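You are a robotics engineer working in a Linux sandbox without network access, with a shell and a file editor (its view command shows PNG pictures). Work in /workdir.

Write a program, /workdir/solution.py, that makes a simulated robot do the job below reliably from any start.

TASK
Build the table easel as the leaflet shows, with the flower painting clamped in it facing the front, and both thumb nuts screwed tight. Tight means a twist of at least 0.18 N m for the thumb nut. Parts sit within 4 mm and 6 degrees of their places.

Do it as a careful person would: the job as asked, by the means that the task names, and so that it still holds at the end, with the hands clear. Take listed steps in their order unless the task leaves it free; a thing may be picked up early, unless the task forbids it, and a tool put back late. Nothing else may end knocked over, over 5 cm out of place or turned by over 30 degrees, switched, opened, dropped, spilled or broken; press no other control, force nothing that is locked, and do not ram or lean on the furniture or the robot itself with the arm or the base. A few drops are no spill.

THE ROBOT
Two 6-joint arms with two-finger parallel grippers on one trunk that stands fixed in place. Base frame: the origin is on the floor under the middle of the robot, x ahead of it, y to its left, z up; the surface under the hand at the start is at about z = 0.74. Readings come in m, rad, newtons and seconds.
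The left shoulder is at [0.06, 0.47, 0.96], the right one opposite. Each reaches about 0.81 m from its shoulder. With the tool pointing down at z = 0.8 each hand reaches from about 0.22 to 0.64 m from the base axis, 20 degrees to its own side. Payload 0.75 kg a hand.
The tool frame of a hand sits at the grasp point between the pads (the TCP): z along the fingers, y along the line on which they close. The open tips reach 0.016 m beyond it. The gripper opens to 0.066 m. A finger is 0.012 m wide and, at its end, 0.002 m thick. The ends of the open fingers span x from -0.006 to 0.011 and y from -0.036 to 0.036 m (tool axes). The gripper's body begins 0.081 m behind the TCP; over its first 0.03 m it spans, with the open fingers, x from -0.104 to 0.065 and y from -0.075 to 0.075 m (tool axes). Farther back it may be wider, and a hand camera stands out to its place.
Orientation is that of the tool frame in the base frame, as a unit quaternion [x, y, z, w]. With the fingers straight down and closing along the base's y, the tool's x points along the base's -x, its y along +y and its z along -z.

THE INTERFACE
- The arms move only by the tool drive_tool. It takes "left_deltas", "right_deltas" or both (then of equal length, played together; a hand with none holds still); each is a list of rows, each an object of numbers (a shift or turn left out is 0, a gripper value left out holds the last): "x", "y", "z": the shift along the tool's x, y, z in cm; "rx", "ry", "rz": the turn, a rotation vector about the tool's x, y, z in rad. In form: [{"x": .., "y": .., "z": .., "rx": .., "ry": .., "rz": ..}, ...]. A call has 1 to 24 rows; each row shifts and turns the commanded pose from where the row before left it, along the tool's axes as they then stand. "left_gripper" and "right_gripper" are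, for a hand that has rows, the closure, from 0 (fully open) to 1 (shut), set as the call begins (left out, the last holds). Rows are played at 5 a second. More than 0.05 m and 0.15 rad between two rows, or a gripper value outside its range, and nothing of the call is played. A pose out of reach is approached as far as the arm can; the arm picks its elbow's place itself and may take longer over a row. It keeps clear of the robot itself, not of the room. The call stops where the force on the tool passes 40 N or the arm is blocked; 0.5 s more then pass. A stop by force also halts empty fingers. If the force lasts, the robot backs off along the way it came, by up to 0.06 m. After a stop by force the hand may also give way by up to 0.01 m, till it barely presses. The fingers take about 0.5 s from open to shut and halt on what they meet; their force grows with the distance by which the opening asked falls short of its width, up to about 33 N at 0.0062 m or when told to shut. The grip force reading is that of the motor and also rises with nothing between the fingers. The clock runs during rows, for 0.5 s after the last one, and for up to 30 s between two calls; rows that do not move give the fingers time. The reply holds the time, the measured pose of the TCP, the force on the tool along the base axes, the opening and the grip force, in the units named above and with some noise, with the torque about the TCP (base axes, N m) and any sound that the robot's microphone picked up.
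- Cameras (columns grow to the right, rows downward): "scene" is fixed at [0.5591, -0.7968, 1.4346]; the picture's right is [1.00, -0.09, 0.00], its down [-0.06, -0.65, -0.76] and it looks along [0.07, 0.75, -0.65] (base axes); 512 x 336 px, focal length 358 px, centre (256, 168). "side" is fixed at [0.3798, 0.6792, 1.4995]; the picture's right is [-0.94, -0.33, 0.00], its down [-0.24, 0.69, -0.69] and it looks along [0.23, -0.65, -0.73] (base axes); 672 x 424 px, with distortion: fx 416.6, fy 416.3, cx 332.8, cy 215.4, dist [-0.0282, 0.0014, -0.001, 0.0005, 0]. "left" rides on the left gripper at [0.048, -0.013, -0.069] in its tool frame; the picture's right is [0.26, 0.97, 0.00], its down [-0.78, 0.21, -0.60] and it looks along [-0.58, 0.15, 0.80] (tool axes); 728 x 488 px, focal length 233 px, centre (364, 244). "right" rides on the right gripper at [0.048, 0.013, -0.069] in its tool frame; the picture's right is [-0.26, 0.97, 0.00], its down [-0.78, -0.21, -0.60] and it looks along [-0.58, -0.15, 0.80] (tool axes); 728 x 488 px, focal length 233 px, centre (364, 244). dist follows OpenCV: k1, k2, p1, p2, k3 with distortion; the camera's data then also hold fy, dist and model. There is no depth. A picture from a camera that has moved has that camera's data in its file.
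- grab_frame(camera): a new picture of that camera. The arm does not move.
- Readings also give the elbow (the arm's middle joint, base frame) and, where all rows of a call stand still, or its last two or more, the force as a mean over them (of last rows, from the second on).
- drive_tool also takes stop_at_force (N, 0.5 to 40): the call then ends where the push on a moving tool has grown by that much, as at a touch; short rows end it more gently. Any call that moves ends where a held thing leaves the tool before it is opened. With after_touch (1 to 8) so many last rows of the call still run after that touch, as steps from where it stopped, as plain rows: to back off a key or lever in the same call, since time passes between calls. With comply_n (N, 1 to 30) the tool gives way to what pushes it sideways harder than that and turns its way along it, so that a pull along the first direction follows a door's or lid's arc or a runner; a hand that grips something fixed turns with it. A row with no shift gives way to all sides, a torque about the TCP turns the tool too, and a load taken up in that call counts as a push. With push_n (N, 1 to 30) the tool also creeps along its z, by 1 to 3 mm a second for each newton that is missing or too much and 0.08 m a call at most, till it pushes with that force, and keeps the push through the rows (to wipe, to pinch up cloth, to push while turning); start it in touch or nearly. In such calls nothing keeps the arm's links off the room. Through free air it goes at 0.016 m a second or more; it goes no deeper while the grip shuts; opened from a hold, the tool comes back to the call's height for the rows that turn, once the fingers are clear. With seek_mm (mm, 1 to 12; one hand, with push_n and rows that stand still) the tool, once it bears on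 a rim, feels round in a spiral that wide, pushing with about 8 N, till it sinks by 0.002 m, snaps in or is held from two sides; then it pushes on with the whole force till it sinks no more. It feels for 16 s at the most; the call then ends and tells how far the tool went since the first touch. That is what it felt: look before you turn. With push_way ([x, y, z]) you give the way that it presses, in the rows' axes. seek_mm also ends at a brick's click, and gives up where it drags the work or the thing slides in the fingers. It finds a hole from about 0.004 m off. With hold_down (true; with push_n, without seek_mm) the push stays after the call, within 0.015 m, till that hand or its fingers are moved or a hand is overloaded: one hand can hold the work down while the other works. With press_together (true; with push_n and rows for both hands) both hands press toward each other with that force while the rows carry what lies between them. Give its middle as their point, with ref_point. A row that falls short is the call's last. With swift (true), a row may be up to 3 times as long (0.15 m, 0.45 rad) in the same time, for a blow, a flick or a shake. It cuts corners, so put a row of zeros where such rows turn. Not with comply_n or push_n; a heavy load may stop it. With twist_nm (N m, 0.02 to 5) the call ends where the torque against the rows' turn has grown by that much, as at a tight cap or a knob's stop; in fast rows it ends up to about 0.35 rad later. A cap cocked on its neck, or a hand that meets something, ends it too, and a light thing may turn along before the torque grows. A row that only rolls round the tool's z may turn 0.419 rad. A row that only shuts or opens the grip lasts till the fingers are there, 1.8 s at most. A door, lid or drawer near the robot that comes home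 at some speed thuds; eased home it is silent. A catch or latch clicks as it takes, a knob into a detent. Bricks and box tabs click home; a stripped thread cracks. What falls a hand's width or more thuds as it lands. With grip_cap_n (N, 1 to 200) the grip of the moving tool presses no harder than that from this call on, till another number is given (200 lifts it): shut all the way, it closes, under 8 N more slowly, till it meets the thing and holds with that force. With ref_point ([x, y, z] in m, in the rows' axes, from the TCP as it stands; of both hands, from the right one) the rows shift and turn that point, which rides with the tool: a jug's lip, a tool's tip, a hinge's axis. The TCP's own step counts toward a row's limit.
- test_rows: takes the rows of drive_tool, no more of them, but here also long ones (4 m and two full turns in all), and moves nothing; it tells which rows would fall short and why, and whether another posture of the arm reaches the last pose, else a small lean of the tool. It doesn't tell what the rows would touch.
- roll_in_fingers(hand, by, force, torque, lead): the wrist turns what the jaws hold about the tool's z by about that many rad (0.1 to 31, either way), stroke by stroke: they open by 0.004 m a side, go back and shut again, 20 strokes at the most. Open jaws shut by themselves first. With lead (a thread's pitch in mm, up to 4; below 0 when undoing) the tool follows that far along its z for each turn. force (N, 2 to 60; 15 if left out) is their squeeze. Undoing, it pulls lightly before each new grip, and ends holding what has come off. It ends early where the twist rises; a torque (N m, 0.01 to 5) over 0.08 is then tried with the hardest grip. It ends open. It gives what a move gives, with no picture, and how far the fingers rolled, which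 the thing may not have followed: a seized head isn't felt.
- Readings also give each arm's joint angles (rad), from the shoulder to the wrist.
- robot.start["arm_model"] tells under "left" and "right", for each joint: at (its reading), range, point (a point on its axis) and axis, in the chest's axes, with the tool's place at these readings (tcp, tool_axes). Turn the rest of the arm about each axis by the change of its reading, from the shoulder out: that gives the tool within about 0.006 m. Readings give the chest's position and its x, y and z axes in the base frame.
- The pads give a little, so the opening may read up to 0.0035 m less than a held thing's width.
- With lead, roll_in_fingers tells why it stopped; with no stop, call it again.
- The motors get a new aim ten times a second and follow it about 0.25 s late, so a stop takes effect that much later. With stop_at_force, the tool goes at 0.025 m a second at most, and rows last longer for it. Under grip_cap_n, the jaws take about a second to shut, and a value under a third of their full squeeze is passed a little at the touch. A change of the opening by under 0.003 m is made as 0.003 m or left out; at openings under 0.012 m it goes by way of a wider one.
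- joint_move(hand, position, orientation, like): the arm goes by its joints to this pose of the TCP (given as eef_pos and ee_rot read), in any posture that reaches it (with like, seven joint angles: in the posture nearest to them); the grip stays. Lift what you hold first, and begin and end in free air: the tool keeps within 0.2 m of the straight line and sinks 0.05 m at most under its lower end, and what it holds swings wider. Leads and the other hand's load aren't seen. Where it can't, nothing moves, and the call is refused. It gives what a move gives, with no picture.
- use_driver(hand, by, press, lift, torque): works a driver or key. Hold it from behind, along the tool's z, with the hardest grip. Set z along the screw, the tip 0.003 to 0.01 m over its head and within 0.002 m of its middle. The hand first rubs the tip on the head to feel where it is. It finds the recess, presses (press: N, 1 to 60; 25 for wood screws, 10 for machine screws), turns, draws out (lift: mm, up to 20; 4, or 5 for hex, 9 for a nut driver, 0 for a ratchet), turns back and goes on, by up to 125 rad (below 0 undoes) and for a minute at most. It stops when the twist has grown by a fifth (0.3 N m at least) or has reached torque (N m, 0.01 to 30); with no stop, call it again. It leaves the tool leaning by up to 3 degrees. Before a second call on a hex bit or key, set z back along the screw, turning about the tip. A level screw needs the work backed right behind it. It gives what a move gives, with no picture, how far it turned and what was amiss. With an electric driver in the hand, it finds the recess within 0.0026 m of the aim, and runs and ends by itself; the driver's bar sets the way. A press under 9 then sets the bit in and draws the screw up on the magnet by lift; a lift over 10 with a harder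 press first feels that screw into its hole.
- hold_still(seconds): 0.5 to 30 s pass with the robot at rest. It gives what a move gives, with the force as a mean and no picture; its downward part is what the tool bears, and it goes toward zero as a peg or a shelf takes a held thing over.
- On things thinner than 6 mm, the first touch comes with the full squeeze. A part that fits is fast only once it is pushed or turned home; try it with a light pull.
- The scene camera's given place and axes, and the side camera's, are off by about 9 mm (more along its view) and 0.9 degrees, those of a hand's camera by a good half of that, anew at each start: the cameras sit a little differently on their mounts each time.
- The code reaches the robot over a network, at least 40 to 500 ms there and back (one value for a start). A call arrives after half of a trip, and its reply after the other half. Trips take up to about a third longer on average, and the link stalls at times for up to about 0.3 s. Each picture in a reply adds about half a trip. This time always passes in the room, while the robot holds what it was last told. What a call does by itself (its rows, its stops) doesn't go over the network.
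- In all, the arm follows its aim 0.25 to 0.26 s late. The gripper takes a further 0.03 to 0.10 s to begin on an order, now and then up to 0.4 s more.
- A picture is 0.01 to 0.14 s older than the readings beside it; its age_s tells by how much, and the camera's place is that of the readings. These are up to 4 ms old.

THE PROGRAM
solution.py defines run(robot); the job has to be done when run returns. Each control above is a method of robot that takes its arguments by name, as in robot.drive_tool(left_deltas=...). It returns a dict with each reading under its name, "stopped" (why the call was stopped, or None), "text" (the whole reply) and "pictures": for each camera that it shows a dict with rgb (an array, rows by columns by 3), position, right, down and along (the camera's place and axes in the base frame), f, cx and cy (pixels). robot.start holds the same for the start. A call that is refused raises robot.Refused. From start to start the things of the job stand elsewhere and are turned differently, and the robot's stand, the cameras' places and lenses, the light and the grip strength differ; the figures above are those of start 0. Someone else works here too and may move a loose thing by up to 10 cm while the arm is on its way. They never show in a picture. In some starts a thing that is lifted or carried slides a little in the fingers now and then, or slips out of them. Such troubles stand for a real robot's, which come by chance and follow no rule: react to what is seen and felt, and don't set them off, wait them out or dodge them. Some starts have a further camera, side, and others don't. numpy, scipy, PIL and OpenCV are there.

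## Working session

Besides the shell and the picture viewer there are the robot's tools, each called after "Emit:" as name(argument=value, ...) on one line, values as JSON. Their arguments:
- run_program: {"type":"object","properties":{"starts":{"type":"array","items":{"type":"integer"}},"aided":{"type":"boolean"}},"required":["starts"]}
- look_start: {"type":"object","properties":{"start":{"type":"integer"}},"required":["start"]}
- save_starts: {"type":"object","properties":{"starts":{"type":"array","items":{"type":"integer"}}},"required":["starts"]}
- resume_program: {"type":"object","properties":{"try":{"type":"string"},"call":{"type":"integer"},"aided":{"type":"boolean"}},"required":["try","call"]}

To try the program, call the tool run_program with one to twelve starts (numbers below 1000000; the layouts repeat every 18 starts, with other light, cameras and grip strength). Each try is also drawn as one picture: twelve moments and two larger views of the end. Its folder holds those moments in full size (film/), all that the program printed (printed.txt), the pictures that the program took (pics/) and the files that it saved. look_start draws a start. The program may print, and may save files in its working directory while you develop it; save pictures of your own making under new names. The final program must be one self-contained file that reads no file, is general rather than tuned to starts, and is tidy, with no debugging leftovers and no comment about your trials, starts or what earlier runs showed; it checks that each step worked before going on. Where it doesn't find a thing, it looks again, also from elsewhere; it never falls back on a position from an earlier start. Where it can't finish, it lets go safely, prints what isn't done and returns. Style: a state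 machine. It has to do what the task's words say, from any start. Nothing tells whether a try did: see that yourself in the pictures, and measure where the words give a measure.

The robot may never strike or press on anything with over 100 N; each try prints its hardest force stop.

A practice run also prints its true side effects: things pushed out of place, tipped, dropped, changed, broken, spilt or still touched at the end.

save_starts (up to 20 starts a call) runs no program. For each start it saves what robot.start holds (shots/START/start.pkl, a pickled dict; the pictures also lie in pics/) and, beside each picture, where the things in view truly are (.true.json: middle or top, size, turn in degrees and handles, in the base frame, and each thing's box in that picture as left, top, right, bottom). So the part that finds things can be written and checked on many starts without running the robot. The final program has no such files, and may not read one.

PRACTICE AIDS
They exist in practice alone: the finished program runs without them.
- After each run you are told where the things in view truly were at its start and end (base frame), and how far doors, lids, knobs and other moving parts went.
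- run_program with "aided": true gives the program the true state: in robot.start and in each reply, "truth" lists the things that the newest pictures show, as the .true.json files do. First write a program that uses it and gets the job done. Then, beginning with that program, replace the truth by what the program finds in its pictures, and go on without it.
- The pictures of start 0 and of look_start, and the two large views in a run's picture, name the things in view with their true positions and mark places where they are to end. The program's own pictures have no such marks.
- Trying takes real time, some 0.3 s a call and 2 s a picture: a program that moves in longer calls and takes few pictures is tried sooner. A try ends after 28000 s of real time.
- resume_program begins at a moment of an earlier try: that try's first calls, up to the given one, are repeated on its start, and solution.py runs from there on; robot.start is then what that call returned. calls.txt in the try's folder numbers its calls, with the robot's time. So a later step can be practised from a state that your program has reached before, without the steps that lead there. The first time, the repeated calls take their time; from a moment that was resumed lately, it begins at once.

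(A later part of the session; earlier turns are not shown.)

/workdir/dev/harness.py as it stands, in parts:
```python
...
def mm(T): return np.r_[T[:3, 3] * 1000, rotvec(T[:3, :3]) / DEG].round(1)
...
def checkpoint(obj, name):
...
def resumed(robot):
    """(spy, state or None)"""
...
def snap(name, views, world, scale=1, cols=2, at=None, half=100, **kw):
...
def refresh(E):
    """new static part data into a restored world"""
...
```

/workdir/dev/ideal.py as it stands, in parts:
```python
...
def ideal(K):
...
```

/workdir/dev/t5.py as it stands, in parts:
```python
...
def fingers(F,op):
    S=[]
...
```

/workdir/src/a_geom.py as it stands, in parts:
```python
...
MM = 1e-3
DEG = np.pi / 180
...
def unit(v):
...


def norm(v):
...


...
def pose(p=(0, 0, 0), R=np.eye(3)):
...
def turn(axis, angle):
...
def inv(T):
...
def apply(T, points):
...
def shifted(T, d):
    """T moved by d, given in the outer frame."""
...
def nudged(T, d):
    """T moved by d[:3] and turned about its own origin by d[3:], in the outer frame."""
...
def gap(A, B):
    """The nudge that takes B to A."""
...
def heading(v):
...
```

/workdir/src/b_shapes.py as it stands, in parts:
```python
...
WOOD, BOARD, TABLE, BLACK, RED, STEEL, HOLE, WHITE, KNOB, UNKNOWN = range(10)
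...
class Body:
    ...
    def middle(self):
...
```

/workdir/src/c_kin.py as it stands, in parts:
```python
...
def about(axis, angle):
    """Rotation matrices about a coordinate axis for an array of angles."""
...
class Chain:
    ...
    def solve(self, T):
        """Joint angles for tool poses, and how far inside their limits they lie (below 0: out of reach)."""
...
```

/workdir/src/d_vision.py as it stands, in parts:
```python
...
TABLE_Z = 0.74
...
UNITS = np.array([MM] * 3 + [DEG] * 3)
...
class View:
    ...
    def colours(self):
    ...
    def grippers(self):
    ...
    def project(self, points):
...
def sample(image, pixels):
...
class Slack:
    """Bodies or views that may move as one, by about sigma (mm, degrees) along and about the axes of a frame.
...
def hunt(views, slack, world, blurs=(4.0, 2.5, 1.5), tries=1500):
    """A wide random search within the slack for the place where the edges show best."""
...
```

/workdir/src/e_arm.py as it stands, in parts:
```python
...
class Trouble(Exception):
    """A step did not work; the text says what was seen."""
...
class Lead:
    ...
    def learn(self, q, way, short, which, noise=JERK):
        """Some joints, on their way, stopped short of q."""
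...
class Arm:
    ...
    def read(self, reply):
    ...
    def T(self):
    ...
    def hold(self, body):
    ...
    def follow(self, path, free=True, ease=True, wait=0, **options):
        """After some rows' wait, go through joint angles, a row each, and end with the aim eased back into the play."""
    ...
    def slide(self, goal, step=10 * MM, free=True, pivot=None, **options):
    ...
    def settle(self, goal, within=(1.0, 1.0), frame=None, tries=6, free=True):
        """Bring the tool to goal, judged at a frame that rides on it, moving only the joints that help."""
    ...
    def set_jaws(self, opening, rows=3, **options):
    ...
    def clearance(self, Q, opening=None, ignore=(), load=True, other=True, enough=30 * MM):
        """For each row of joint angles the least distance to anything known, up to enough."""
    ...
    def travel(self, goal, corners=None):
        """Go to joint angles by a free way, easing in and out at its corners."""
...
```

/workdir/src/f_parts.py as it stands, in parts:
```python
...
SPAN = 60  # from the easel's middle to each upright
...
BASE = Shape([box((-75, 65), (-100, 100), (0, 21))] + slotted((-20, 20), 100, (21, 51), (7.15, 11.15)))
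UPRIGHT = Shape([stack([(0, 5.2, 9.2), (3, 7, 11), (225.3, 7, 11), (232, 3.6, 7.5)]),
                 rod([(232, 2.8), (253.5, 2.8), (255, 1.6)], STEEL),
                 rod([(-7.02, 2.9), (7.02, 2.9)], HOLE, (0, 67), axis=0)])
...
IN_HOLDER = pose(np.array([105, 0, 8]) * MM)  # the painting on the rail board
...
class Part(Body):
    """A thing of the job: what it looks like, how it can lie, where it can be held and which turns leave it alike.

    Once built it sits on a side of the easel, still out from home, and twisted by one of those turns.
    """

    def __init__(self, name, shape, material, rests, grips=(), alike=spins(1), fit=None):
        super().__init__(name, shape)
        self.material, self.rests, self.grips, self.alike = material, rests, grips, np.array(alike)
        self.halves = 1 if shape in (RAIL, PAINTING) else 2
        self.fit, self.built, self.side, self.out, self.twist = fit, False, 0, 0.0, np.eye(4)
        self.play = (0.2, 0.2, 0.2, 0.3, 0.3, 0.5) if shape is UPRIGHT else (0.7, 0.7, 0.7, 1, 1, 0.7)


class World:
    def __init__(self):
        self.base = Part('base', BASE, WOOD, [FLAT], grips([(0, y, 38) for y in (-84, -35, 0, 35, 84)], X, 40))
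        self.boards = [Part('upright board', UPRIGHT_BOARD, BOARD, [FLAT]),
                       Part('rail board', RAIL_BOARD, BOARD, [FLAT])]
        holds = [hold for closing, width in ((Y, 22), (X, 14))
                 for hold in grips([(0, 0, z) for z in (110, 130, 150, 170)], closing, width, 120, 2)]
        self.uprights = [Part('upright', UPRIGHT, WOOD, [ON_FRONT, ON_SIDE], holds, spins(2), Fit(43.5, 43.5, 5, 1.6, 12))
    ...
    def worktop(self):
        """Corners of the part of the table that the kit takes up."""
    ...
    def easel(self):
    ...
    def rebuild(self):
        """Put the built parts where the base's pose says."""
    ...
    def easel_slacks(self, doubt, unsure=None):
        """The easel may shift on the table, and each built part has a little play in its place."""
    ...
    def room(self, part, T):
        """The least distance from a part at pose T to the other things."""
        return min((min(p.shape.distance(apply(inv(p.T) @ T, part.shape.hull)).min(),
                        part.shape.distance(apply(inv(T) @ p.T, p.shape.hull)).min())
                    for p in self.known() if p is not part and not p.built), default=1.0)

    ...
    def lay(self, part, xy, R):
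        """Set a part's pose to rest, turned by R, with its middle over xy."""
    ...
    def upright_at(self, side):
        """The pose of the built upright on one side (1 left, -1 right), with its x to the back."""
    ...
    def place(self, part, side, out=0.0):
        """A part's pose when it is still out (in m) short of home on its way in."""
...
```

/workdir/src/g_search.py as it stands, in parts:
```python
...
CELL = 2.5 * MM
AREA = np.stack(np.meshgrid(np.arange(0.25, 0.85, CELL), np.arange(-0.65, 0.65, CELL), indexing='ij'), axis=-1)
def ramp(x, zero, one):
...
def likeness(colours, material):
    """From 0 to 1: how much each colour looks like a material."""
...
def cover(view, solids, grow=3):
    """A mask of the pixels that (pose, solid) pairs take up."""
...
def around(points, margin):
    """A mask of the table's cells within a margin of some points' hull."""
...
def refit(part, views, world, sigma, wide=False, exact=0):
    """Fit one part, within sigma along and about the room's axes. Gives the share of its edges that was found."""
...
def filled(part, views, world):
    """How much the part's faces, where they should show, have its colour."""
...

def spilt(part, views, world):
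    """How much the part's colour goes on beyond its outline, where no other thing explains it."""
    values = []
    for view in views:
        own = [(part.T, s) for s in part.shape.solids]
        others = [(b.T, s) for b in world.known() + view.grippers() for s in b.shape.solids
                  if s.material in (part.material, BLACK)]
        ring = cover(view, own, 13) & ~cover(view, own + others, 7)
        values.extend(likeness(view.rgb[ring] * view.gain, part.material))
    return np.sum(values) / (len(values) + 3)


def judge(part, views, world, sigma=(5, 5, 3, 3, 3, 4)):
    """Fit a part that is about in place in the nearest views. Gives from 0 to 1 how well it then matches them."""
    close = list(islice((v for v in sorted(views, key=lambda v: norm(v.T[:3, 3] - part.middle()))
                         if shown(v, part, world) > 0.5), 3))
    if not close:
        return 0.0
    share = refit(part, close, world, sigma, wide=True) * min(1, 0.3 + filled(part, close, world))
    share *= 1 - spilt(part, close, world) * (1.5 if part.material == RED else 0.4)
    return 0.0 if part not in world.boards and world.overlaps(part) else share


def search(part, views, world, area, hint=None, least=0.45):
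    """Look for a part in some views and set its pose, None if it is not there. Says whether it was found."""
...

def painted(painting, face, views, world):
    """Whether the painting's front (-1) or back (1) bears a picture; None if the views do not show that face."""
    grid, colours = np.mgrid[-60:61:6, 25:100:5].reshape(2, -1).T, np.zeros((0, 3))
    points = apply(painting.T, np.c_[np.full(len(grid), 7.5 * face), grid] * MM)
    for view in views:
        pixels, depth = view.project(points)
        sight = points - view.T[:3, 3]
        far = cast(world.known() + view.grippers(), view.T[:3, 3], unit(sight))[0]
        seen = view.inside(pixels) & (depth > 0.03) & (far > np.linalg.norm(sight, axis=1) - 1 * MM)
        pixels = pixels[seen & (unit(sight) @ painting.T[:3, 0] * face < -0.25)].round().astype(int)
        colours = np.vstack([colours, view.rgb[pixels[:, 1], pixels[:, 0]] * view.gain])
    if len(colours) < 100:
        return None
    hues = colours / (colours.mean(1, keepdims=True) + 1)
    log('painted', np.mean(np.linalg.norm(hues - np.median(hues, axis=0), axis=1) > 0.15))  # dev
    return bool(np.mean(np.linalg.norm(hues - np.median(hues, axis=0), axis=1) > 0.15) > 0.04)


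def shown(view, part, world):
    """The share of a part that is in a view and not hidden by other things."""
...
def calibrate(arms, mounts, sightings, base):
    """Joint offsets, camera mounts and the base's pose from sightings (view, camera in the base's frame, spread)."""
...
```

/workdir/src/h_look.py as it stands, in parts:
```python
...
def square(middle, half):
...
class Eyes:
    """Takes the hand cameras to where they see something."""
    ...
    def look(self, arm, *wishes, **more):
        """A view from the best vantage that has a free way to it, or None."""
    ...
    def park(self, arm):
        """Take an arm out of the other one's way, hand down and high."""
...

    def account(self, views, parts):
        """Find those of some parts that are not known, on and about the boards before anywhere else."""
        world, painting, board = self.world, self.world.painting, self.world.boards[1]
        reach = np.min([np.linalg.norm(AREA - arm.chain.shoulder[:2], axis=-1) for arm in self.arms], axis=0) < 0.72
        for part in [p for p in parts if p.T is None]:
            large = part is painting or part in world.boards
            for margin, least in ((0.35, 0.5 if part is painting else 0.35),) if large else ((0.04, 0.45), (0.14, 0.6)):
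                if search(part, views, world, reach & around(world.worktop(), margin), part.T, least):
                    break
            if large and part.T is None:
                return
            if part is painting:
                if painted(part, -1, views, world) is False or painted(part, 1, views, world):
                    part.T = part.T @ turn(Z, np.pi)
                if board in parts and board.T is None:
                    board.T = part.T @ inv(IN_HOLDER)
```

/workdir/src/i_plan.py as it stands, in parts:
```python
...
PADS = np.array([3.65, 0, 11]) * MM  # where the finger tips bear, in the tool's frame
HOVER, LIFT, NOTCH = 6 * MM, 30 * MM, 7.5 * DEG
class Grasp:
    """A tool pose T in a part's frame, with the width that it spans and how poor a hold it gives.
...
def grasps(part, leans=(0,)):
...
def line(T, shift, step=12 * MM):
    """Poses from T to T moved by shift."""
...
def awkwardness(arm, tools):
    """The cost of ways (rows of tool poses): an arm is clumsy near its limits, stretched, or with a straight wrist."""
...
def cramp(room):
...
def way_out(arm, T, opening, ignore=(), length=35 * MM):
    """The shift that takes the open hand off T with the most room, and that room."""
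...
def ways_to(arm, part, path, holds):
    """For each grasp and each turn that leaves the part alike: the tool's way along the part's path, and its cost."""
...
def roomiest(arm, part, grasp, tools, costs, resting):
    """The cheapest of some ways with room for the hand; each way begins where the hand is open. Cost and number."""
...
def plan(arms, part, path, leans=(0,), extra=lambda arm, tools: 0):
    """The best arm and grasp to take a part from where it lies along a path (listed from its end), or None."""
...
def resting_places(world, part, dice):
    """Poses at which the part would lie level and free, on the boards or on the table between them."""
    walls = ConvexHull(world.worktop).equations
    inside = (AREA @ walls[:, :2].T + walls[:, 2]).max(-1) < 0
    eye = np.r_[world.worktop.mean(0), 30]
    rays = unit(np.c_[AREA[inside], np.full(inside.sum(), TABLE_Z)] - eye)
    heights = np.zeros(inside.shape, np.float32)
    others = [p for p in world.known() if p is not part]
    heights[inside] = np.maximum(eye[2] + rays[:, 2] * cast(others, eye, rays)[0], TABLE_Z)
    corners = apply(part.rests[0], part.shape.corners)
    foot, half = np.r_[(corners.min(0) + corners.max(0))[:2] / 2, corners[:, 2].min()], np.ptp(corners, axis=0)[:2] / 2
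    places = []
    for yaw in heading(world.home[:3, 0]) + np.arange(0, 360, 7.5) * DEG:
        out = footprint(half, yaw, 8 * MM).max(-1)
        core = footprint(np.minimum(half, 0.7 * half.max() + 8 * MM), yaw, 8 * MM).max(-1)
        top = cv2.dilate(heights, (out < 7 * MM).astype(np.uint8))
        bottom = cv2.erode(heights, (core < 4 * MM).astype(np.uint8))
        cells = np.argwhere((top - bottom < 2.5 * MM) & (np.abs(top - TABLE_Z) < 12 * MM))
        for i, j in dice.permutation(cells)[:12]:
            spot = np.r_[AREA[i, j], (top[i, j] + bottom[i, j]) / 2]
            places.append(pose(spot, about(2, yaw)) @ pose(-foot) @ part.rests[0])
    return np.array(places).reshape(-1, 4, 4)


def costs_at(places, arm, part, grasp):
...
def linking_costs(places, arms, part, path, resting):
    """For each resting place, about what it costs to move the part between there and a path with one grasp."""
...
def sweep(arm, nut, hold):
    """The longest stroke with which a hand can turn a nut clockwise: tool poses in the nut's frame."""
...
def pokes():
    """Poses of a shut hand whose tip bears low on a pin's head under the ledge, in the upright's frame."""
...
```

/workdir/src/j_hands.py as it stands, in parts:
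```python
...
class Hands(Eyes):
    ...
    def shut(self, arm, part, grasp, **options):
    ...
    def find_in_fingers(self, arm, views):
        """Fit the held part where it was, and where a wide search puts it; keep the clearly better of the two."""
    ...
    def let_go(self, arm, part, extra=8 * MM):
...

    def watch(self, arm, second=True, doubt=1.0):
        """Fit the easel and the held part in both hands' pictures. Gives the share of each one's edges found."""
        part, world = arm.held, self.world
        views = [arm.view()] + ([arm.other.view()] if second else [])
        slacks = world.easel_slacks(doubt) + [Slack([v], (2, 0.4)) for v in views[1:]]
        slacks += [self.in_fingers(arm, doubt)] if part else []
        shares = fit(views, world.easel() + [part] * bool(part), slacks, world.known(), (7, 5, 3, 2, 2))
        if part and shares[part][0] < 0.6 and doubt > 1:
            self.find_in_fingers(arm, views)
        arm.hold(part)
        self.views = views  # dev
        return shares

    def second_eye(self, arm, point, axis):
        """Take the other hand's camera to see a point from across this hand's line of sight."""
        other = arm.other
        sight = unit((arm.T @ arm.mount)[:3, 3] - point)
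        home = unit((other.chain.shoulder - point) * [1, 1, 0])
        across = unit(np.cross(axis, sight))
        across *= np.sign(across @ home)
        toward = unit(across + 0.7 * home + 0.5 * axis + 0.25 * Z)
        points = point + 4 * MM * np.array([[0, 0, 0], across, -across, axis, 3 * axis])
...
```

View /workdir/v/a.png

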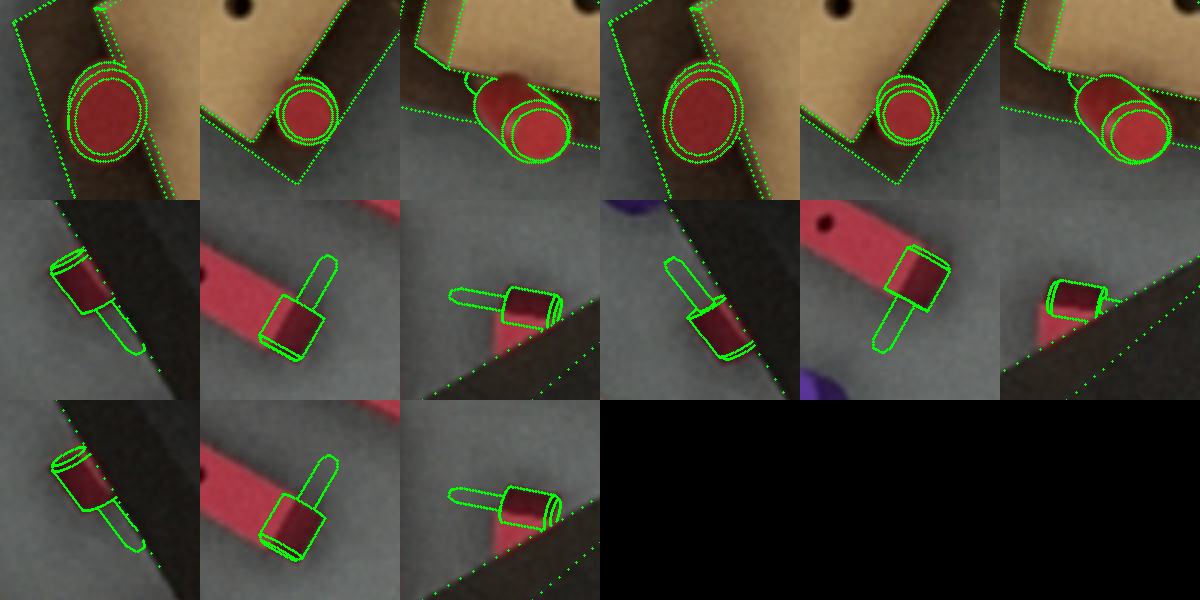

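```bash
cd /workdir && ls runs/034_start2 | grep -v jpg | head; for r in 034 035; do f=$(ls runs/${r}_start2/*.py 2>/dev/null | head -1); [ -n "$f" ] && sed -n '/^def draw(/,$p' $f | tail -n +17 | head -60; done; tail -12 runs/035_start2/log.txt | cut -c1-170; cat dev/ideal.py dev/s8.py
```

```text
calls.txt
film
film.png
log.txt
pics
printed.txt
replies.pkl
solution.py
    return im
def measure(job, tag, v=None):
    W = job.world; v = v or job.left.view()
    pin = [p for p in W.pins if p.side == 1][0]
    slacks = W.easel_slacks(1); k = [s.members for s in slacks].index([pin])
    slacks[k] = Slack([pin], (1, 1, 6, 4, 4, 0.5), pin.T @ inv(pin.twist), W.place(pin, 1) @ pin.twist)
    s = fit([v], W.easel(), slacks, W.known())[pin]
    t = [t for t in job.robot.truth if t['name'] == 'stop pin' and t['centre'][1] > 0.05]
    log(tag, round(s[0], 2), s[1], mm(inv(W.place(pin, 1)) @ pin.T @ inv(pin.twist))[:5], [(x['centre'], x['tilt']) for x in t], job.robot.last['time_s'])
    return v
def run(robot):
    robot, job = resumed(robot); refresh(job); W = job.world
    arm, part = job.arm, job.part
    job.see(2.0)
    out = job.offset()[2]
    frame = W.place(part, job.side, out)
    rel = inv(frame) @ job.tool_for(out)
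    T = W.base.T; p = W.place(W.pins[0], 1)[:3, 3]
    v = job.look(job.left, square(p - T[:3, 0] * 0.025, 0.002), 0.11, -0.4 * T[:3, 0] + T[:3, 1] - 0.0 * Z, 0.25, but=W.easel(), room=10 * MM)
    measure(job, 'first', v); snap('pins', [v], W, 3, at=p, half=100)
    for k in range(3):
        for j in range(3): robot.hold_still(seconds=30)
        measure(job, 'idle')
    for n in range(10):
        frame = W.place(part, job.side, out - 1 * MM)
        tools = np.array([frame @ turn(Z, -x * DEG) @ rel for x in np.linspace(0, 50, 9)[1:]])
        ok = arm.follow(arm.chain.solve(tools)[0], False, ease=False, twist_nm=0.3)
        measure(job, 'turn')
        out = max(out - 50 / 360 * MM, 0)
        arm.hold(None); arm.set_jaws(40 * MM)
        if n < 4: measure(job, 'open')
        frame = W.place(part, job.side, out)
        tools = np.array([frame @ turn(Z, -x * DEG) @ rel for x in np.linspace(50, 0, 8)[1:]])
        arm.follow(arm.chain.solve(tools)[0], True)
        arm.settle(frame @ rel, (1.0, 2), frame, 3)
        arm.set_jaws(0, 5); part.T = frame @ job.twist; arm.hold(part)
        v = measure(job, 'shut')
    snap('pins', [v], W, 3, at=p, half=100)
    return im
def measure(job, tag, v=None):
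    W = job.world; v = v or job.left.view()
    pin = [p for p in W.pins if p.side == 1][0]
    slacks = W.easel_slacks(1); k = [s.members for s in slacks].index([pin])
    slacks[k] = Slack([pin], (1, 1, 6, 4, 4, 0.5), pin.T @ inv(pin.twist), W.place(pin, 1) @ pin.twist)
    s = fit([v], W.easel(), slacks, W.known())[pin]
    t = [t for t in job.robot.truth if t['name'] == 'stop pin' and t['centre'][1] > 0.05]
    log(tag, round(s[0], 2), s[1], mm(inv(W.place(pin, 1)) @ pin.T @ inv(pin.twist))[:5], [(x['centre'], x['tilt']) for x in t], job.robot.last['time_s'])
    return v
def run(robot):
    robot, job = resumed(robot); refresh(job); W = job.world
    arm, part = job.arm, job.part
    job.see(2.0)
    out = job.offset()[2]
    frame = W.place(part, job.side, out)
    rel = inv(frame) @ job.tool_for(out)
    T = W.base.T; p = W.place(W.pins[0], 1)[:3, 3]
    v = job.look(job.left, square(p - T[:3, 0] * 0.02, 0.004), 0.13, -T[:3, 0] + 0.8 * T[:3, 1] - 0.1 * Z, 0.3, but=W.easel())
    measure(job, 'first', v); snap('pins', [v], W, 3, at=p, half=100)
    for k in range(3):
        for j in range(3): robot.hold_still(seconds=30)
        measure(job, 'idle')
    for n in range(10):
        frame = W.place(part, job.side, out - 1 * MM)
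        tools = np.array([frame @ turn(Z, -x * DEG) @ rel for x in np.linspace(0, 50, 9)[1:]])
        ok = arm.follow(arm.chain.solve(tools)[0], False, ease=False, twist_nm=0.3)
        measure(job, 'turn')
        out = max(out - 50 / 360 * MM, 0)
        arm.hold(None); arm.set_jaws(40 * MM)
        if n < 4: measure(job, 'open')
        frame = W.place(part, job.side, out)
        tools = np.array([frame @ turn(Z, -x * DEG) @ rel for x in np.linspace(50, 0, 8)[1:]])
        arm.follow(arm.chain.solve(tools)[0], True)
        arm.settle(frame @ rel, (1.0, 2), frame, 3)
        arm.set_jaws(0, 5); part.T = frame @ job.twist; arm.hold(part)
        v = measure(job, 'shut')
    snap('pins', [v], W, 3, at=p, half=100)
[677] turn 0.46 56 [ -0.4  -0.5  10.7   2.9 -10.8] [([0.531, 0.096, 0.812], 105)] 1563.4
[684] shut 0.46 54 [ -0.4  -0.3  10.9   3.1 -10.1] [([0.531, 0.095, 0.812], 104)] 1574.2
[686] turn 0.44 59 [ -0.4  -0.4  11.2   2.4 -10.6] [([0.531, 0.096, 0.812], 105)] 1577.5
[692] shut 0.41 53 [ -0.5  -0.4  11.1   3.5 -10. ] [([0.531, 0.095, 0.812], 104)] 1587.1
[694] turn 0.46 56 [ -0.3  -0.4  11.2   2.9 -10.8] [([0.531, 0.095, 0.812], 105)] 1590.5
[701] shut 0.41 55 [ -0.4  -0.3  11.5   2.3 -10.8] [([0.531, 0.095, 0.811], 105)] 1601.7
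[703] turn 0.44 56 [ -0.5  -0.5  11.6   3.4 -11. ] [([0.531, 0.095, 0.811], 105)] 1605.1
[710] shut 0.42 54 [ -0.4  -0.4  11.2   3.8 -11.8] [([0.531, 0.095, 0.811], 106)] 1616.4
[712] turn 0.43 55 [ -0.5  -0.4  11.9   2.5 -11.6] [([0.531, 0.095, 0.811], 106)] 1620.0
[719] shut 0.48 58 [ -0.5  -0.3  11.8   2.9 -12. ] [([0.53, 0.095, 0.811], 107)] 1631.2
[721] turn 0.45 55 [ -0.6  -0.5  11.6   2.9 -12.2] [([0.531, 0.095, 0.811], 107)] 1634.5
[728] shut 0.43 57 [ -0.7  -0.4  11.6   2.9 -12.2] [([0.531, 0.095, 0.811], 107)] 1645.5
"""A world made from the truth of a layout (for offline planning studies)."""
NAMES={'upright':'easel upright','stop pin':'stop pin','ledge':'easel ledge','painting':'flower painting','clamp':'canvas clamp','head rail':'head rail','thumb nut':'thumb nut','base':'easel base','upright board':'upright board','rail board':'rail board'}
class Still:
    def __init__(s,K): s.start=pickle.load(open(f'/workdir/shots/{K}/start.pkl','rb'))
def ideal(K):
    E=Eyes(Still(K)); W=E.world; T=truth_of(K); used=[]
    for p in W.parts:
        c=[t for t in T if t['name']==NAMES[p.name] and t not in used]
        if not c:
            t=[t for t in T if t['name']=='flower painting'][0]; R=about(2,(t['yaw']+90)*DEG)
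            W.lay(p,(t['centre']-R@[0.105,0,0])[:2],R); continue
        t=c[0]; used.append(t); R=about(2,(t['yaw']+90)*DEG)
        if p in W.uprights: R=about(2,(t['yaw']+90)*DEG)@about(1,np.pi/2)
        if p in W.pins and t['tilt']>45: R=about(2,t['yaw']*DEG)@about(1,np.pi/2)
        p.T=pose(R=R); p.T=shifted(p.T,t['centre']-p.middle())
    for a in E.arms:
        out=unit([1,-0.25*np.sign(a.chain.shoulder[1]),0]); a.reading=a.chain.solve(pose(a.chain.shoulder+0.33*out+0.08*Z,np.column_stack([-out,np.cross(out,-Z),-Z])))[0]
    return E
exec(open('/workdir/dev/off.py').read()); exec(open('/workdir/dev/ideal.py').read())
def built(K,DX=0.038,A=22):
    E=ideal(K); W=E.world
    m=W.base.middle(); d=unit([-1,np.clip((0.02-m[1])*12,-0.7,0.7),0])*DX
    W.lay(W.base,(m+d)[:2],about(2,A*DEG))
    for part,side in [(W.uprights[0],1),(W.uprights[1],-1),(W.pins[0],1),(W.pins[1],-1),(W.ledge,0),(W.painting,0),(W.clamp,0),(W.rail,0),(W.nuts[0],1),(W.nuts[1],-1)]:
        part.T=W.place(part,side); part.built=True; part.side=side
    return E,W
def sweep2(arm, nut, frame, hold, lim):
    home = heading(frame[:3, 3] - arm.chain.shoulder) - heading((frame @ hold)[:3, 2])
    tools = np.array([frame @ turn(Z, home - a) @ hold for a in np.arange(-130, 131, 5) * DEG])
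    pairs = np.stack([tools[:-1], tools[1:]], axis=1)
    Q = arm.chain.solve(tools)[0]
    good = (awkwardness(arm, pairs) < lim) & (np.abs(np.diff(Q, axis=0)).max(1) < 0.3)
    if good.any(): good[good] = arm.clearance(Q[1:][good], 42 * MM, [nut], False, False, 9 * MM) > 2 * MM
    edges = np.flatnonzero(np.diff(np.r_[0, good, 0])).reshape(-1, 2)
    first, last = max(edges, key=np.ptp, default=(0, 0))
    return last-first
if __name__=='__main__':
  for K in (0,2,16,4,5,11,7,10):
    E,W=built(K); row=[K]
    for nut in W.nuts:
        for arm in E.arms:
          for lim in (1.6,3.5):
            best=max((sweep2(arm,nut,nut.T,g.T,lim)*5,round(np.degrees(np.arccos(-g.T[2,2]))),'u' if g.T[2,0]>0 else 'd') for g in grasps(nut)[:48] if g.T[2,2]<0.3)
            row.append('%s%d:%d/%d%s'%(arm.side[0],nut.side,*best))
    print(*row)
```

```bash
cd /workdir && grep -h STOP runs/03[1-3]_start2/log.txt | sed 's/^\[[0-9]*\] //' | sort | uniq -c | sort -rn | head -5 | cut -c1-200; grep -h "drag\|^\[[0-9]*\] base" runs/02[4-9]*/log.txt | cut -c1-150 | head -20; grep -h -A3 "STATE release" runs/028_start2/log.txt runs/029_start2/log.txt | grep see | cut -c1-190
```

```text
      2 STOP drive_tool stopped in row 4 (right hand): the torque grew by the amount asked; the commanded pose is now the measured one
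      2 STOP drive_tool stopped in row 3 (right hand): the torque grew by the amount asked; the commanded pose is now the measured one
[62] drag left 0.29 [  0.   90.5  47.6  95.8  95.8 -47.3] [561.2  37.5 740.    0.    0.   24. ]
[79] dragged [579.2  48.4 740.6  -0.3  -0.6  17.8]
[80] dragged [573.1  48.6 740.7  -0.3  -0.8  22.8]
[81] dragged [571.6  49.3 740.5  -0.3  -0.7  24.4]
[82] dragged [570.9  49.1 740.6  -0.4  -0.8  25. ]
[83] dragged [570.9  49.  741.   -0.5  -0.9  25.4]
[84] dragged [570.7  48.6 741.1  -0.6  -0.8  25.4]
[90] base 0.79 [569.1  49.7 739.9  -0.1  -0.1  24.7] [-28.2   0.4  -0.1]
[62] drag left 0.2 [  0.   42.7  46.7  90.7  90.7 -52.4] [517.1  34.9 740.    0.    0.   23.7]
[75] dragged [534.7  43.2 740.6  -0.4  -0.3  17.3]
[76] dragged [527.5  43.2 740.7  -0.2  -0.2  22.7]
[77] dragged [526.3  43.  740.6  -0.1  -0.2  23.7]
[78] dragged [525.5  43.  740.8  -0.4  -0.3  24.2]
[79] dragged [525.4  43.  741.   -0.6  -0.5  24.7]
[80] dragged [525.   42.8 741.1  -0.8  -0.4  25.1]
[85] base 0.87 [521.7  44.5 739.5  -0.4  -0.2  23.6] [-32.2  -0.3  -0.5]
[63] drag left 0.26 [  0.   90.5  47.6  95.8  95.8 -47.3] [560.2  37.5 740.    0.    0.   24.1]
[73] dragged [580.   50.4 739.7   0.1  -0.2  17.8]
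[74] dragged [574.9  50.5 739.7   0.2  -0.4  23.4]
[75] dragged [573.5  50.7 739.9   0.   -0.4  25. ]
[282] see [-0.5 -0.1  0.7  0.3 -0.7 -0. ] ba81/400 up77/170 up68/41 st56/97 19.6
[329] see [ 0.  -0.   0.1 -0.1 -0.1  0.1] ba83/400 up71/245 up44/158 st70/65 st70/104 19.6
[409] see [ 0.  -0.9 -0.5  0.1  1.9 -0.1] ba67/257 le84/205 up68/276 up75/234 st71/11 58.4
[458] see [ 0.4  1.3 -1.1 -0.2 -0.6 -0.1] ba76/230 pa66/238 le70/174 up41/52 up45/134 st63/8 22.1
[514] see [-0.2 -0.6 -0.8 -0.   1.6 -0. ] ba90/73 pa83/15 le73/49 cl90/225 up47/143 up49/196 58.2
[572] see [ 0.3 -0.3 -0.   0.3  0.1 -0.7] ba79/161 pa65/26 le95/126 cl82/204 up23/10 up51/59 he72/226 28.8
```

```bash
cd /workdir && python - <<'EOF'
p='src/g_search.py'; s=open(p).read()
a=s.index('def spilt('); b=s.index('def judge(')
s=s[:a]+'''def spilt(part, views, world):
    """From 0 to 1: how far the patch of colour that the part lies in reaches beyond it and its like."""
    values = []
    for view in views:
        own = cover(view, [(part.T, s) for s in part.shape.solids], 1)
        known = cover(view, [(b.T, s) for b in world.known() for s in b.shape.solids if s.material == part.material], 7)
        patches = cv2.connectedComponents((likeness(view.colours(), part.material) > 0.5).astype(np.uint8))[1]
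        beyond = np.isin(patches, patches[own & (patches > 0)]) & ~known
        values.append(min(beyond.sum() / (own.sum() + 1), 1))
    return np.mean(values)


'''+s[b:]
s=s.replace("    share *= 1 - spilt(part, close, world) * (1.5 if part.material == RED else 0.4)\n","    if part.material == RED and share > 0.3:\n        share *= 1 - 0.7 * spilt(part, close, world)\n")
s=s.replace('''def painted(''','''def blind_spot(views, area):
    """The place in an area of the table that the views have shown least from nearby."""
    count = np.zeros(area.shape)
    for view in views:
        free = ~cover(view, [(b.T, s) for b in view.grippers() for s in b.shape.solids], 15)
        pixels, depth = view.project(np.dstack([AREA, np.full(area.shape, TABLE_Z + 0.02)]))
        count += view.inside(pixels, 30) * (depth > 0.03) * ramp(depth, 0.4, 0.2) * sample(free.astype(np.uint8), pixels)
    gaps = cv2.GaussianBlur(area * np.exp(-0.7 * count), (0, 0), 0.03 / CELL) * area
    return np.r_[AREA[np.unravel_index(gaps.argmax(), gaps.shape)], TABLE_Z + 0.02]


def painted(''')
open(p,'w').write(s)

p='src/f_parts.py'; s=open(p).read()
s=s.replace('''    Once built it sits on a side of the easel, still out from home, and twisted by one of those turns.
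''','''    Once built it sits on a side of the easel, still out from home, and twisted by one of those turns.
    A loose part may be sure (just seen from nearby), lodged (stuck on its way home) or lost (last is where it was).
''')
s=s.replace('''0.0, np.eye(4)
        self.play = (0.2, 0.2, 0.2, 0.3, 0.3, 0.5) if shape is UPRIGHT else (0.7, 0.7, 0.7, 1, 1, 0.7)
''','''0.0, np.eye(4)
        self.play = (0.2, 0.2, 0.2, 0.3, 0.3, 0.5) if shape is UPRIGHT else (0.7, 0.7, 0.7, 1, 1, 0.7)
        self.sure, self.lodged, self.last = False, False, None

    def lose(self):
        self.last = self.last if self.T is None else self.middle()
        self.T, self.built, self.sure, self.lodged = None, False, False, False

    def radius(self):
        return norm(self.shape.high - self.shape.low) / 2
''')
s=s.replace('''        """The least distance from a part at pose T to the other things."""
''','''        """The least distance from a part at pose T to the loose things."""
''')
open(p,'w').write(s)

p='src/h_look.py'; s=open(p).read()
a=s.index('    def account(')
s=s[:a]+'''    def nearest(self, point):
        return min(self.arms, key=lambda arm: norm(arm.chain.shoulder - point))

    def look_down(self, arm, point, half, distance, count=2, floor=0.075, but=()):
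        """Views of a patch from above, from different sides."""
        back = unit((arm.chain.shoulder - point) * [1, 1, 0])
        aside = self.dice.uniform(0.6, 1.3) * self.dice.choice([-1, 1])
        views = [self.look(arm, square(point, half), distance, Z + 0.6 * about(2, angle) @ back, 0.3, but=but,
                           floor=TABLE_Z + floor) for angle in (aside, -aside, 0)[:count]]
        return [view for view in views if view]

    def account(self, views, margin):
        """Search the views for what is missing, within a margin of the kit and of where it last was."""
        world, painting, board = self.world, self.world.painting, self.world.boards[1]
        reach = np.min([np.linalg.norm(AREA - arm.chain.shoulder[:2], axis=-1) for arm in self.arms], axis=0) < 0.72
        for part in [p for p in world.parts[1:] if p.T is None]:
            large = part.last is None and (part is painting or part in world.boards)
            area = around(np.vstack([world.worktop()] + [part.last] * (part.last is not None)), 0.35 if large else margin)
            least = 0.35 if part in world.boards else 0.5 if margin < 0.06 else 0.6
            if not search(part, views, world, reach & area, part.T, least) and large:
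                return
            if part is painting and part.T is not None:
                if painted(part, -1, views, world) is False or painted(part, 1, views, world):
                    part.T = part.T @ turn(Z, np.pi)
                if large and board.T is None:
                    board.T = part.T @ inv(IN_HOLDER)

    def find_easel(self, arm):
        """Look at the base and set the easel's pose. Gives how far that has changed, as a step in the room."""
        world, base, before = self.world, self.world.base, self.world.base.T
        for attempt in range(3):
            spot = apply(before, [-0.02, 0, 0.03])
            toward = Z - before[:3, 0] * 0.8 + 0.4 * unit(arm.chain.shoulder - spot) + 0.2 * self.dice.normal(size=3)
            view = self.look(arm, square(spot, 0.07), 0.22 + 0.05 * attempt, toward, 0.3, but=world.easel(),
                             floor=TABLE_Z + 0.13)
            for wide in (False, True) if view else ():
                if wide:
                    base.T = None
                    world.rebuild()
                    if not search(base, [view], world, around(spot, 0.15)):
                        continue
                    world.lay(base, base.middle()[:2], about(2, heading(base.T[:3, 0])))
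                    world.rebuild()
                hunt([view], world.easel_slacks(2)[0], world.known())
                share = fit([view], world.easel(), world.easel_slacks(2), world.known())[base][0]
                log('easel', share, mm(base.T), mm(inv(before) @ base.T))  # dev
                if share > 0.6:
                    return base.T @ inv(before)
            base.T = before
            world.rebuild()
        raise Trouble('the base is not to be seen')
'''
open(p,'w').write(s)

p='src/j_hands.py'; s=open(p).read()
s=s.replace('''    def watch(self, arm, second=True, doubt=1.0):
        """Fit the easel and the held part in both hands' pictures. Gives the share of each one's edges found."""
        part, world = arm.held, self.world
        views = [arm.view()] + ([arm.other.view()] if second else [])
        slacks = world.easel_slacks(doubt) + [Slack([v], (2, 0.4)) for v in views[1:]]
''','''    def watch(self, arm, views, doubt=1.0, unsure=None):
        """Fit the easel and the held part in pictures, this hand's first. Gives the share of each one's edges found."""
        part, world = arm.held, self.world
        slacks = world.easel_slacks(doubt, unsure) + [Slack([v], (2, 0.4)) for v in views[1:]]
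''').replace("        self.views = views  # dev\n","")
s=s.replace('''    def second_eye(''','''    def locate(self, part, views):
        """Fit a built part with little trust in its place. Gives how well it matches, and its error in mm and degrees."""
        share, points = self.watch(views[0].arm, views, 1.0, part)[part]
        error = gap(inv(self.world.place(part, part.side, part.out)) @ part.T @ inv(part.twist), np.eye(4))
        error[2] += part.out
        match = share * min(1, 0.3 + filled(part, views, self.world))
        log('locate', part.name, part.side, match, points, error / UNITS)  # dev
        return match, error / UNITS * [1, 1, 1, 1, 1, len(part.alike) <= 2]

    def second_eye(''')
open(p,'w').write(s)

p='src/i_plan.py'; s=open(p).read()
s=s.replace('''    walls = ConvexHull(world.worktop).equations
    inside = (AREA @ walls[:, :2].T + walls[:, 2]).max(-1) < 0
    eye = np.r_[world.worktop.mean(0), 30]
''','''    inside = around(world.worktop(), 5 * MM)
    eye = world.worktop().mean(0) + 30 * Z
''')
open(p,'w').write(s)
EOF
git_rm=1; rm src/k_job.py
cat > src/k_place.py <<'EOF'


# ---------------------------------------------------------------- states: from the table to the easel

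class Placing(Hands):
    """States that work on self.part with self.arm; each names the state that follows."""

    def way_in(self, part, side):
        """The part's poses from home to where it hovers, clear of everything."""
        length = part.out if part.lodged else part.fit.way + HOVER + 10 * MM
        return [self.world.place(part, side, out) for out in np.linspace(part.fit.seat, length, int(length / 0.02) + 2)]

    def mouths(self, part):
        """Where the part first meets the easel."""
        points = [(0, 0, 0)] if self.side else [(0, y * MM, 0) for y in (-SPAN, SPAN)]
        return apply(self.world.place(part, self.side, part.fit.mouth), points)

    def blindness(self, part):
        """A cost for ways on which the hand's own camera misses the mouths; chance varies the choice after trouble."""
        def cost(arm, tools):
            cameras = tools[:, :, -1] @ arm.mount
            local = (self.mouths(part) - cameras[..., None, :3, 3]) @ cameras[..., :3, :3]
            pixels, depth = arm.lens.project(local)
            unseen = 1 - np.mean(arm.lens.inside(pixels, 20) & (depth > 0), axis=-1)
            return 1.5 * unseen + 0.7 * self.troubles * self.dice.random((len(tools), 1))
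        return cost

    def direct_plan(self, part):
        for leans in ((0,), (0, -4, 4, -8, 8, -12, 12, -16, 16)):
            cost, best = plan(self.arms, part, self.way_in(part, self.side), leans, self.blindness(part))
            if cost < 5 or len(part.alike) > 2:
                break
        return cost, best

    def stopovers(self, part):
        """Places to put the part down, and about what it costs to bring it home from each."""
        places = resting_places(self.world, part, np.random.default_rng(self.troubles))
        return places, linking_costs(places, self.arms, part, self.way_in(part, self.side), False)

    def stopover_plan(self, part):
        """A plan to move the part to a place from which one grasp brings it home."""
        places, onward = self.stopovers(part)
        hither, best = linking_costs(places, self.arms, part, line(part.T, Z * LIFT, LIFT), True), (np.inf, None)
        for k in np.argsort(onward + hither)[:6]:
            if onward[k] + hither[k] < best[0] - 1:
                cost, option = plan(self.arms, part, line(places[k], Z * LIFT, LIFT))
                best = min(best, (cost + onward[k], option), key=lambda b: b[0])
        return best

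    def spot(self):
        """Look at the part from nearby before going for it."""
        part, radius = self.part, self.part.radius()
        self.park(self.arm.other)
        views = self.look_down(self.arm, part.middle(), 0.5 * radius, 0.12 + radius, 2, but=[part])
        part.last, before = part.middle(), part.T
        part.sure = search(part, views, self.world, around(part.last, 0.03), part.T, 0.5)
        log('spot', part.name, part.worth, part.sure and (part.middle() - part.last) / MM, part.sure and np.arccos(np.clip(part.T[:3, 2] @ before[:3, 2], -1, 1)) / DEG)  # dev
        snap('spot', views, self.world, 2, at=part.last, half=100 if radius < 0.05 else 200)  # dev
        self.views = views
        return 'choose'

    def take(self):
        arm, part = self.arm, self.part
        part.sure = False
        self.park(arm.other)
        self.reach(arm, part, self.grasp, (3, 2))
        self.shut(arm, part, self.grasp, grip_cap_n=10 if self.grasp.lean else 200)
        if part.lodged:
            home = self.world.place(part, self.side, part.out)
            self.twist = max(part.alike, key=lambda twist: np.trace(inv(home @ twist) @ part.T))
            part.lodged, self.engaged, self.second = False, True, False
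            return 'insert'
        arm.slide(shifted(arm.T, Z * LIFT), 4 * MM)
        if self.grasp.lean:
            arm.set_jaws(0, grip_cap_n=200)
            part.T = part.T @ self.grasp.T @ inv(self.grasp.seated)
            arm.hold(None)
            arm.hold(part)
        if len(part.alike) <= 2:
            self.find_in_fingers(arm, [arm.view()])
        return 'set_down' if self.stopover else 'carry'

    def set_down(self):
        """Put the held part where a new grasp can bring it home."""
        arm, part = self.arm, self.part
        held = Grasp(inv(arm.grip), arm.opening)
        places, onward = self.stopovers(part)
        for k in np.argsort(costs_at(places, arm, part, held) + np.minimum(onward, 20))[:40]:
            tools, costs = ways_to(arm, part, line(places[k], Z * LIFT, 10 * MM), [held.T])
            twist = roomiest(arm, part, held, tools[0], costs[0], False)[1]
            if twist is not None:
                break
        else:
            raise Trouble(f'there is no place to put the {part.name} down')
        log('set down', part.name, mm(places[k]), onward[k])  # dev
        self.park(arm.other)
        arm.travel(arm.chain.solve(tools[0, twist, -1])[0])
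        goal = tools[0, twist, 0]
        arm.slide(shifted(goal, Z * 4 * MM), 5 * MM)
        arm.settle(shifted(goal, Z * 4 * MM), (2, 1.5))
        arm.slide(shifted(goal, -Z * 1.5 * MM), 2 * MM, False)
        self.let_go(arm, part)
        return 'choose'

    def carry(self):
        arm, part, world = self.arm, self.part, self.world
        self.park(arm.other)
        view, before = arm.other.view(), world.base.T
        match = refit(world.base, [view], world, (4, 4, 2, 0.5, 0.5, 2), True) if shown(view, world.base, world) > 0.5 else 1
        log('glance', match, (world.base.T - before)[:3, 3] / MM)  # dev
        moved, world.base.T = norm((world.base.T - before)[:2, 3]) > 10 * MM, before
        if match < 0.4 or moved:
            self.note_easel(arm.other)
            self.park(arm.other)
        held = Grasp(inv(arm.grip), arm.opening)
        tools, costs = ways_to(arm, part, self.way_in(part, self.side), [held.T])
        cost, k = roomiest(arm, part, held, tools[0], (costs + self.blindness(part)(arm, tools))[0], False)
        if k is None:
            raise Trouble(f'the {part.name} cannot be brought home as it lies in the fingers')
        self.twist = part.alike[k]
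        log('carry', cost, k, arm.chain.solve(tools[0, k, -1])[0] / DEG)  # dev
        arm.travel(arm.chain.solve(tools[0, k, -1])[0])
        arm.claim = list(arm.chain.solve(tools[0, k, ::2])[0])
        mouth = min(self.mouths(part), key=lambda p: norm(p - arm.other.chain.shoulder))
        self.second = self.second_eye(arm, mouth, world.place(part, self.side)[:3, 2])
        arm.claim = []
        return 'align'

    def note_easel(self, arm):
        """Find the easel anew. If it has jumped, someone else has moved it, and its home has gone along."""
        step = self.find_easel(arm)
        if norm(self.world.base.T[:3, 3] - apply(inv(step), self.world.base.T[:3, 3])) > 20 * MM:
            self.world.home = step @ self.world.home

    def tool_for(self, out):
        return self.world.place(self.part, self.side, out) @ self.twist @ inv(self.arm.grip)

    def offset(self):
        """How far the held part is from home, in the axes of its place."""
        home = self.world.place(self.part, self.side) @ self.twist
        out = (self.part.T[:3, 3] - home[:3, 3]) @ home[:3, 2]
        there = self.world.place(self.part, self.side, out)
        d = gap(inv(there) @ self.part.T @ inv(self.twist), np.eye(4))
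        d[2] = out
        return d

    def both_views(self):
        return [self.arm.view()] + ([self.arm.other.view()] if self.second else [])

    def see(self, doubt=1.0):
        views = self.both_views()
        shares = self.watch(self.arm, views, doubt)
        log('see', self.offset() / UNITS, ' '.join('%s%d/%d' % (b.name[:2], 100 * s, n) for b, (s, n) in shares.items() if n), round(self.arm.opening / MM, 1))  # dev
        snap('see', views, self.world, 3, at=self.part.T[:3, 3] if self.side else self.mouths(self.part).mean(0), half=110 if self.side else 240)  # dev
        return self.offset()

    def advance(self, step, free=False):
        """One short step along the way in. The joints stay loaded, which keeps the next step true."""
        arm, before = self.arm, self.offset()[2]
        arm.follow([arm.chain.solve(self.tool_for(before - step))[0]], False, ease=False)
        if not arm.halt and (free or before - self.offset()[2] > 0.7 * step):
            arm.lead.learn(*arm.lesson)
        log('  in', round((before - step) / MM, 1), self.offset() / UNITS, self.arm.force)  # dev
        return self.offset()

    def align(self):
        hover = self.part.fit.way + HOVER
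        self.see(2.0)
        for _ in range(3):
            self.arm.settle(self.tool_for(hover), (1.5, 1.5, 2, 1, 1, 1.5), self.world.place(self.part, self.side, hover))
            if norm((self.offset() - self.see(1.5))[:3]) < 0.7 * MM:
                break
        return 'enter'

    def enter(self):
        """Run up to the mouth in short steps, and push on only if the run ends on the line."""
        fit, d, self.engaged = self.part.fit, self.offset(), True
        for run in range(12):
            for _ in range(30):
                if d[2] > fit.mouth + 1.7 * MM:
                    d = self.advance(np.clip((d[2] - fit.mouth) / 3, 2 * MM, 6 * MM), True)
            if norm(d[:2]) < fit.gate:
                push = 2 * MM
                for _ in range(int(fit.push / MM)):
                    before, d = d[2], self.advance(push)
                    push = min(push + 2 * MM * (before - d[2] < push / 2), fit.push)
                    if d[2] < fit.mouth - fit.depth - 0.5 * MM:
                        break
                if self.see()[2] < fit.mouth - fit.depth + 0.5 * MM:
                    return 'insert'
            self.arm.slide(self.tool_for(fit.mouth + HOVER + 2 * MM), free=False)
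            d = self.see() if run % 3 == 2 else self.offset()
        raise Trouble(f'the {self.part.name} does not enter')

    def insert(self):
        fit, left = self.part.fit, self.offset()[2] - self.part.fit.seat
        push, stalls, seen = 3 * MM, 0, left
        for _ in range(150):
            before, left = left, self.advance(min(push, left + 3 * MM))[2] - fit.seat
            stalls = stalls + 1 if before - left < 0.4 * MM and (push >= fit.push or left < 2 * MM) else 0
            push = min(push + 2 * MM, fit.push if before - left < push / 2 else min(fit.push, 6 * MM))
            if seen - left > 13 * fit.depth or seen > 6 * MM > left or stalls == 2 and left > 2 * MM:
                seen = left = self.see()[2] - fit.seat
            if left < -1 * MM or stalls > 2:
                break
        self.arm.follow([self.arm.q], False)
        if left > 3 * MM:
            raise Trouble(f'the {self.part.name} sticks {left / MM:.0f} mm short of its place')
        return 'release'

    def release(self):
        self.let_go(self.arm, self.part)
        return 'check'

    def check(self):
        """See whether the part has come home, has lodged on its way, or is gone."""
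        part, world, self.engaged = self.part, self.world, False
        part.built, part.side, part.twist, part.out = True, self.side, self.twist, part.fit.seat
        world.rebuild()

        def home():
            return match > 0.45 and np.all(np.abs(error - [0, 0, part.fit.seat / MM, 0, 0, 0]) < [3, 3, 2.5, 4, 4, 4])

        views = self.both_views()
        match, error = self.locate(part, views)
        snap('check', views, world, 3, at=part.middle(), half=110 if self.side else 240)  # dev
        if not home():
            world.rebuild()
            views, results = self.face(part), []
            for part.out in np.arange(part.fit.seat, part.fit.mouth + 1 * MM, 5 * MM):
                world.rebuild()
                results.append((*self.locate(part, views), part.T))
                if results[-1][0] > 0.7:
                    break
            match, error, part.T = max(results, key=lambda r: r[0])
            part.out = part.fit.seat
            snap('recheck', views, world, 2)  # dev
        if home():
            self.steps.pop(0)
            self.troubles, self.lost = 0, 0
        elif match > 0.45:
            part.built, part.lodged, part.sure, part.out = False, True, True, max(error[2] * MM, part.fit.seat + 1 * MM)
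        else:
            part.lose()
        self.park(self.arm.other)
        self.park(self.arm)
        if not home():
            raise Trouble(f'the {part.name} is not in its place')
        return 'choose'

    def face(self, part):
        """Views of a built part from the front left and the front right."""
        views, front = [], -self.world.base.T[:3, 0]
        for arm in sorted(self.arms, key=lambda arm: arm is not self.arm):
            self.park(arm.other)
            aside = self.world.base.T[:3, 1] * np.sign(arm.chain.shoulder[1])
            toward = front + 0.6 * aside + Z * (0.1 if part in self.world.pins else 0.6)
            spot = part.middle() + 0.008 * front
            views.append(self.look(arm, spot, 0.14 + part.radius(), toward, 0.4, but=[part], floor=TABLE_Z + 0.06))
        if not any(views):
            raise Trouble(f'no camera gets a view of the {part.name}')
        return [view for view in views if view]
EOF
cat > src/l_fasten.py <<'EOF'


# ---------------------------------------------------------------- states: nuts and pins

TWIST = 0.3  # N m at which a stroke stops; a nut is tight from 0.18 on
PITCH = 1 * MM
PIN_REST = 240  # seconds after which the pins, which creep out under the ledge, are pressed home again


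class Fastening(Placing):
    def best_stroke(self, nut):
        holds = [g.T for g in grasps(nut) if g.T[1, 1] > 0 and -0.8 < g.T[2, 2] < -0.3]
        strokes = [(sweep(arm, nut, hold), arm) for arm in self.arms for hold in holds]
        stroke, arm = max(strokes, key=lambda s: min(len(s[0]), 19) - 4 * abs(s[0][0][2, 2] + 0.65)
                          + 2 * self.troubles * self.dice.random())
        spare = max(len(stroke) - 17, 0) // 2
        return stroke[spare:len(stroke) - spare], arm

    def grip_nut(self):
        """Bring an open hand round the nut, at the start of its longest stroke."""
        nut = self.part
        nut.twist = np.eye(4)
        self.world.rebuild()
        self.stroke, self.arm = self.best_stroke(nut)
        arm, tools = self.arm, nut.T @ self.stroke
        log('stroke', arm.side, len(tools), np.arccos(-tools[0, 2, 2]) / DEG)  # dev
        out = way_out(arm, tools[0], 42 * MM, [nut])[0]
        if len(tools) < 3 or out is None:
            raise Trouble('no hand can turn the thumb nut')
        self.park(arm.other)
        arm.set_jaws(42 * MM)
        arm.travel(arm.chain.solve(shifted(tools[0], out))[0])
        arm.claim = list(arm.chain.solve(tools[::2])[0])
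        self.second = self.second_eye(arm, nut.T[:3, 3] - 2 * MM * Z, 0.3 * Z)
        arm.claim = []
        for share in (0.4, 0.0):
            self.see_nut()
            arm.slide(shifted(nut.T @ self.stroke[0], out * share), 6 * MM)
        self.strokes = self.stops = 0
        return 'turn_nut'

    def see_nut(self):
        nut, views = self.part, self.both_views()
        match, error = self.locate(nut, views)
        snap('nut', views, self.world, 3, at=nut.middle(), half=110)  # dev
        if match < 0.25:
            raise Trouble('the thumb nut does not show on its stud')
        nut.out = float(np.clip(error[2] * MM, 0, nut.fit.mouth))

    def turn_nut(self):
        """One stroke: shut, turn clockwise, open and go back. The nut is tight when it is down and stops two strokes."""
        arm, nut = self.arm, self.part
        frame = pose(nut.T[:3, 3], self.world.place(nut, nut.side)[:3, :3])
        arm.settle(frame @ self.stroke[0], (1.0, 2), frame, 3)
        before, fine = arm.T, nut.out < 1.5 * MM
        angles = np.arange(1, (len(self.stroke) - 1) * (1 + fine) + 1) * NOTCH / (1 + fine)
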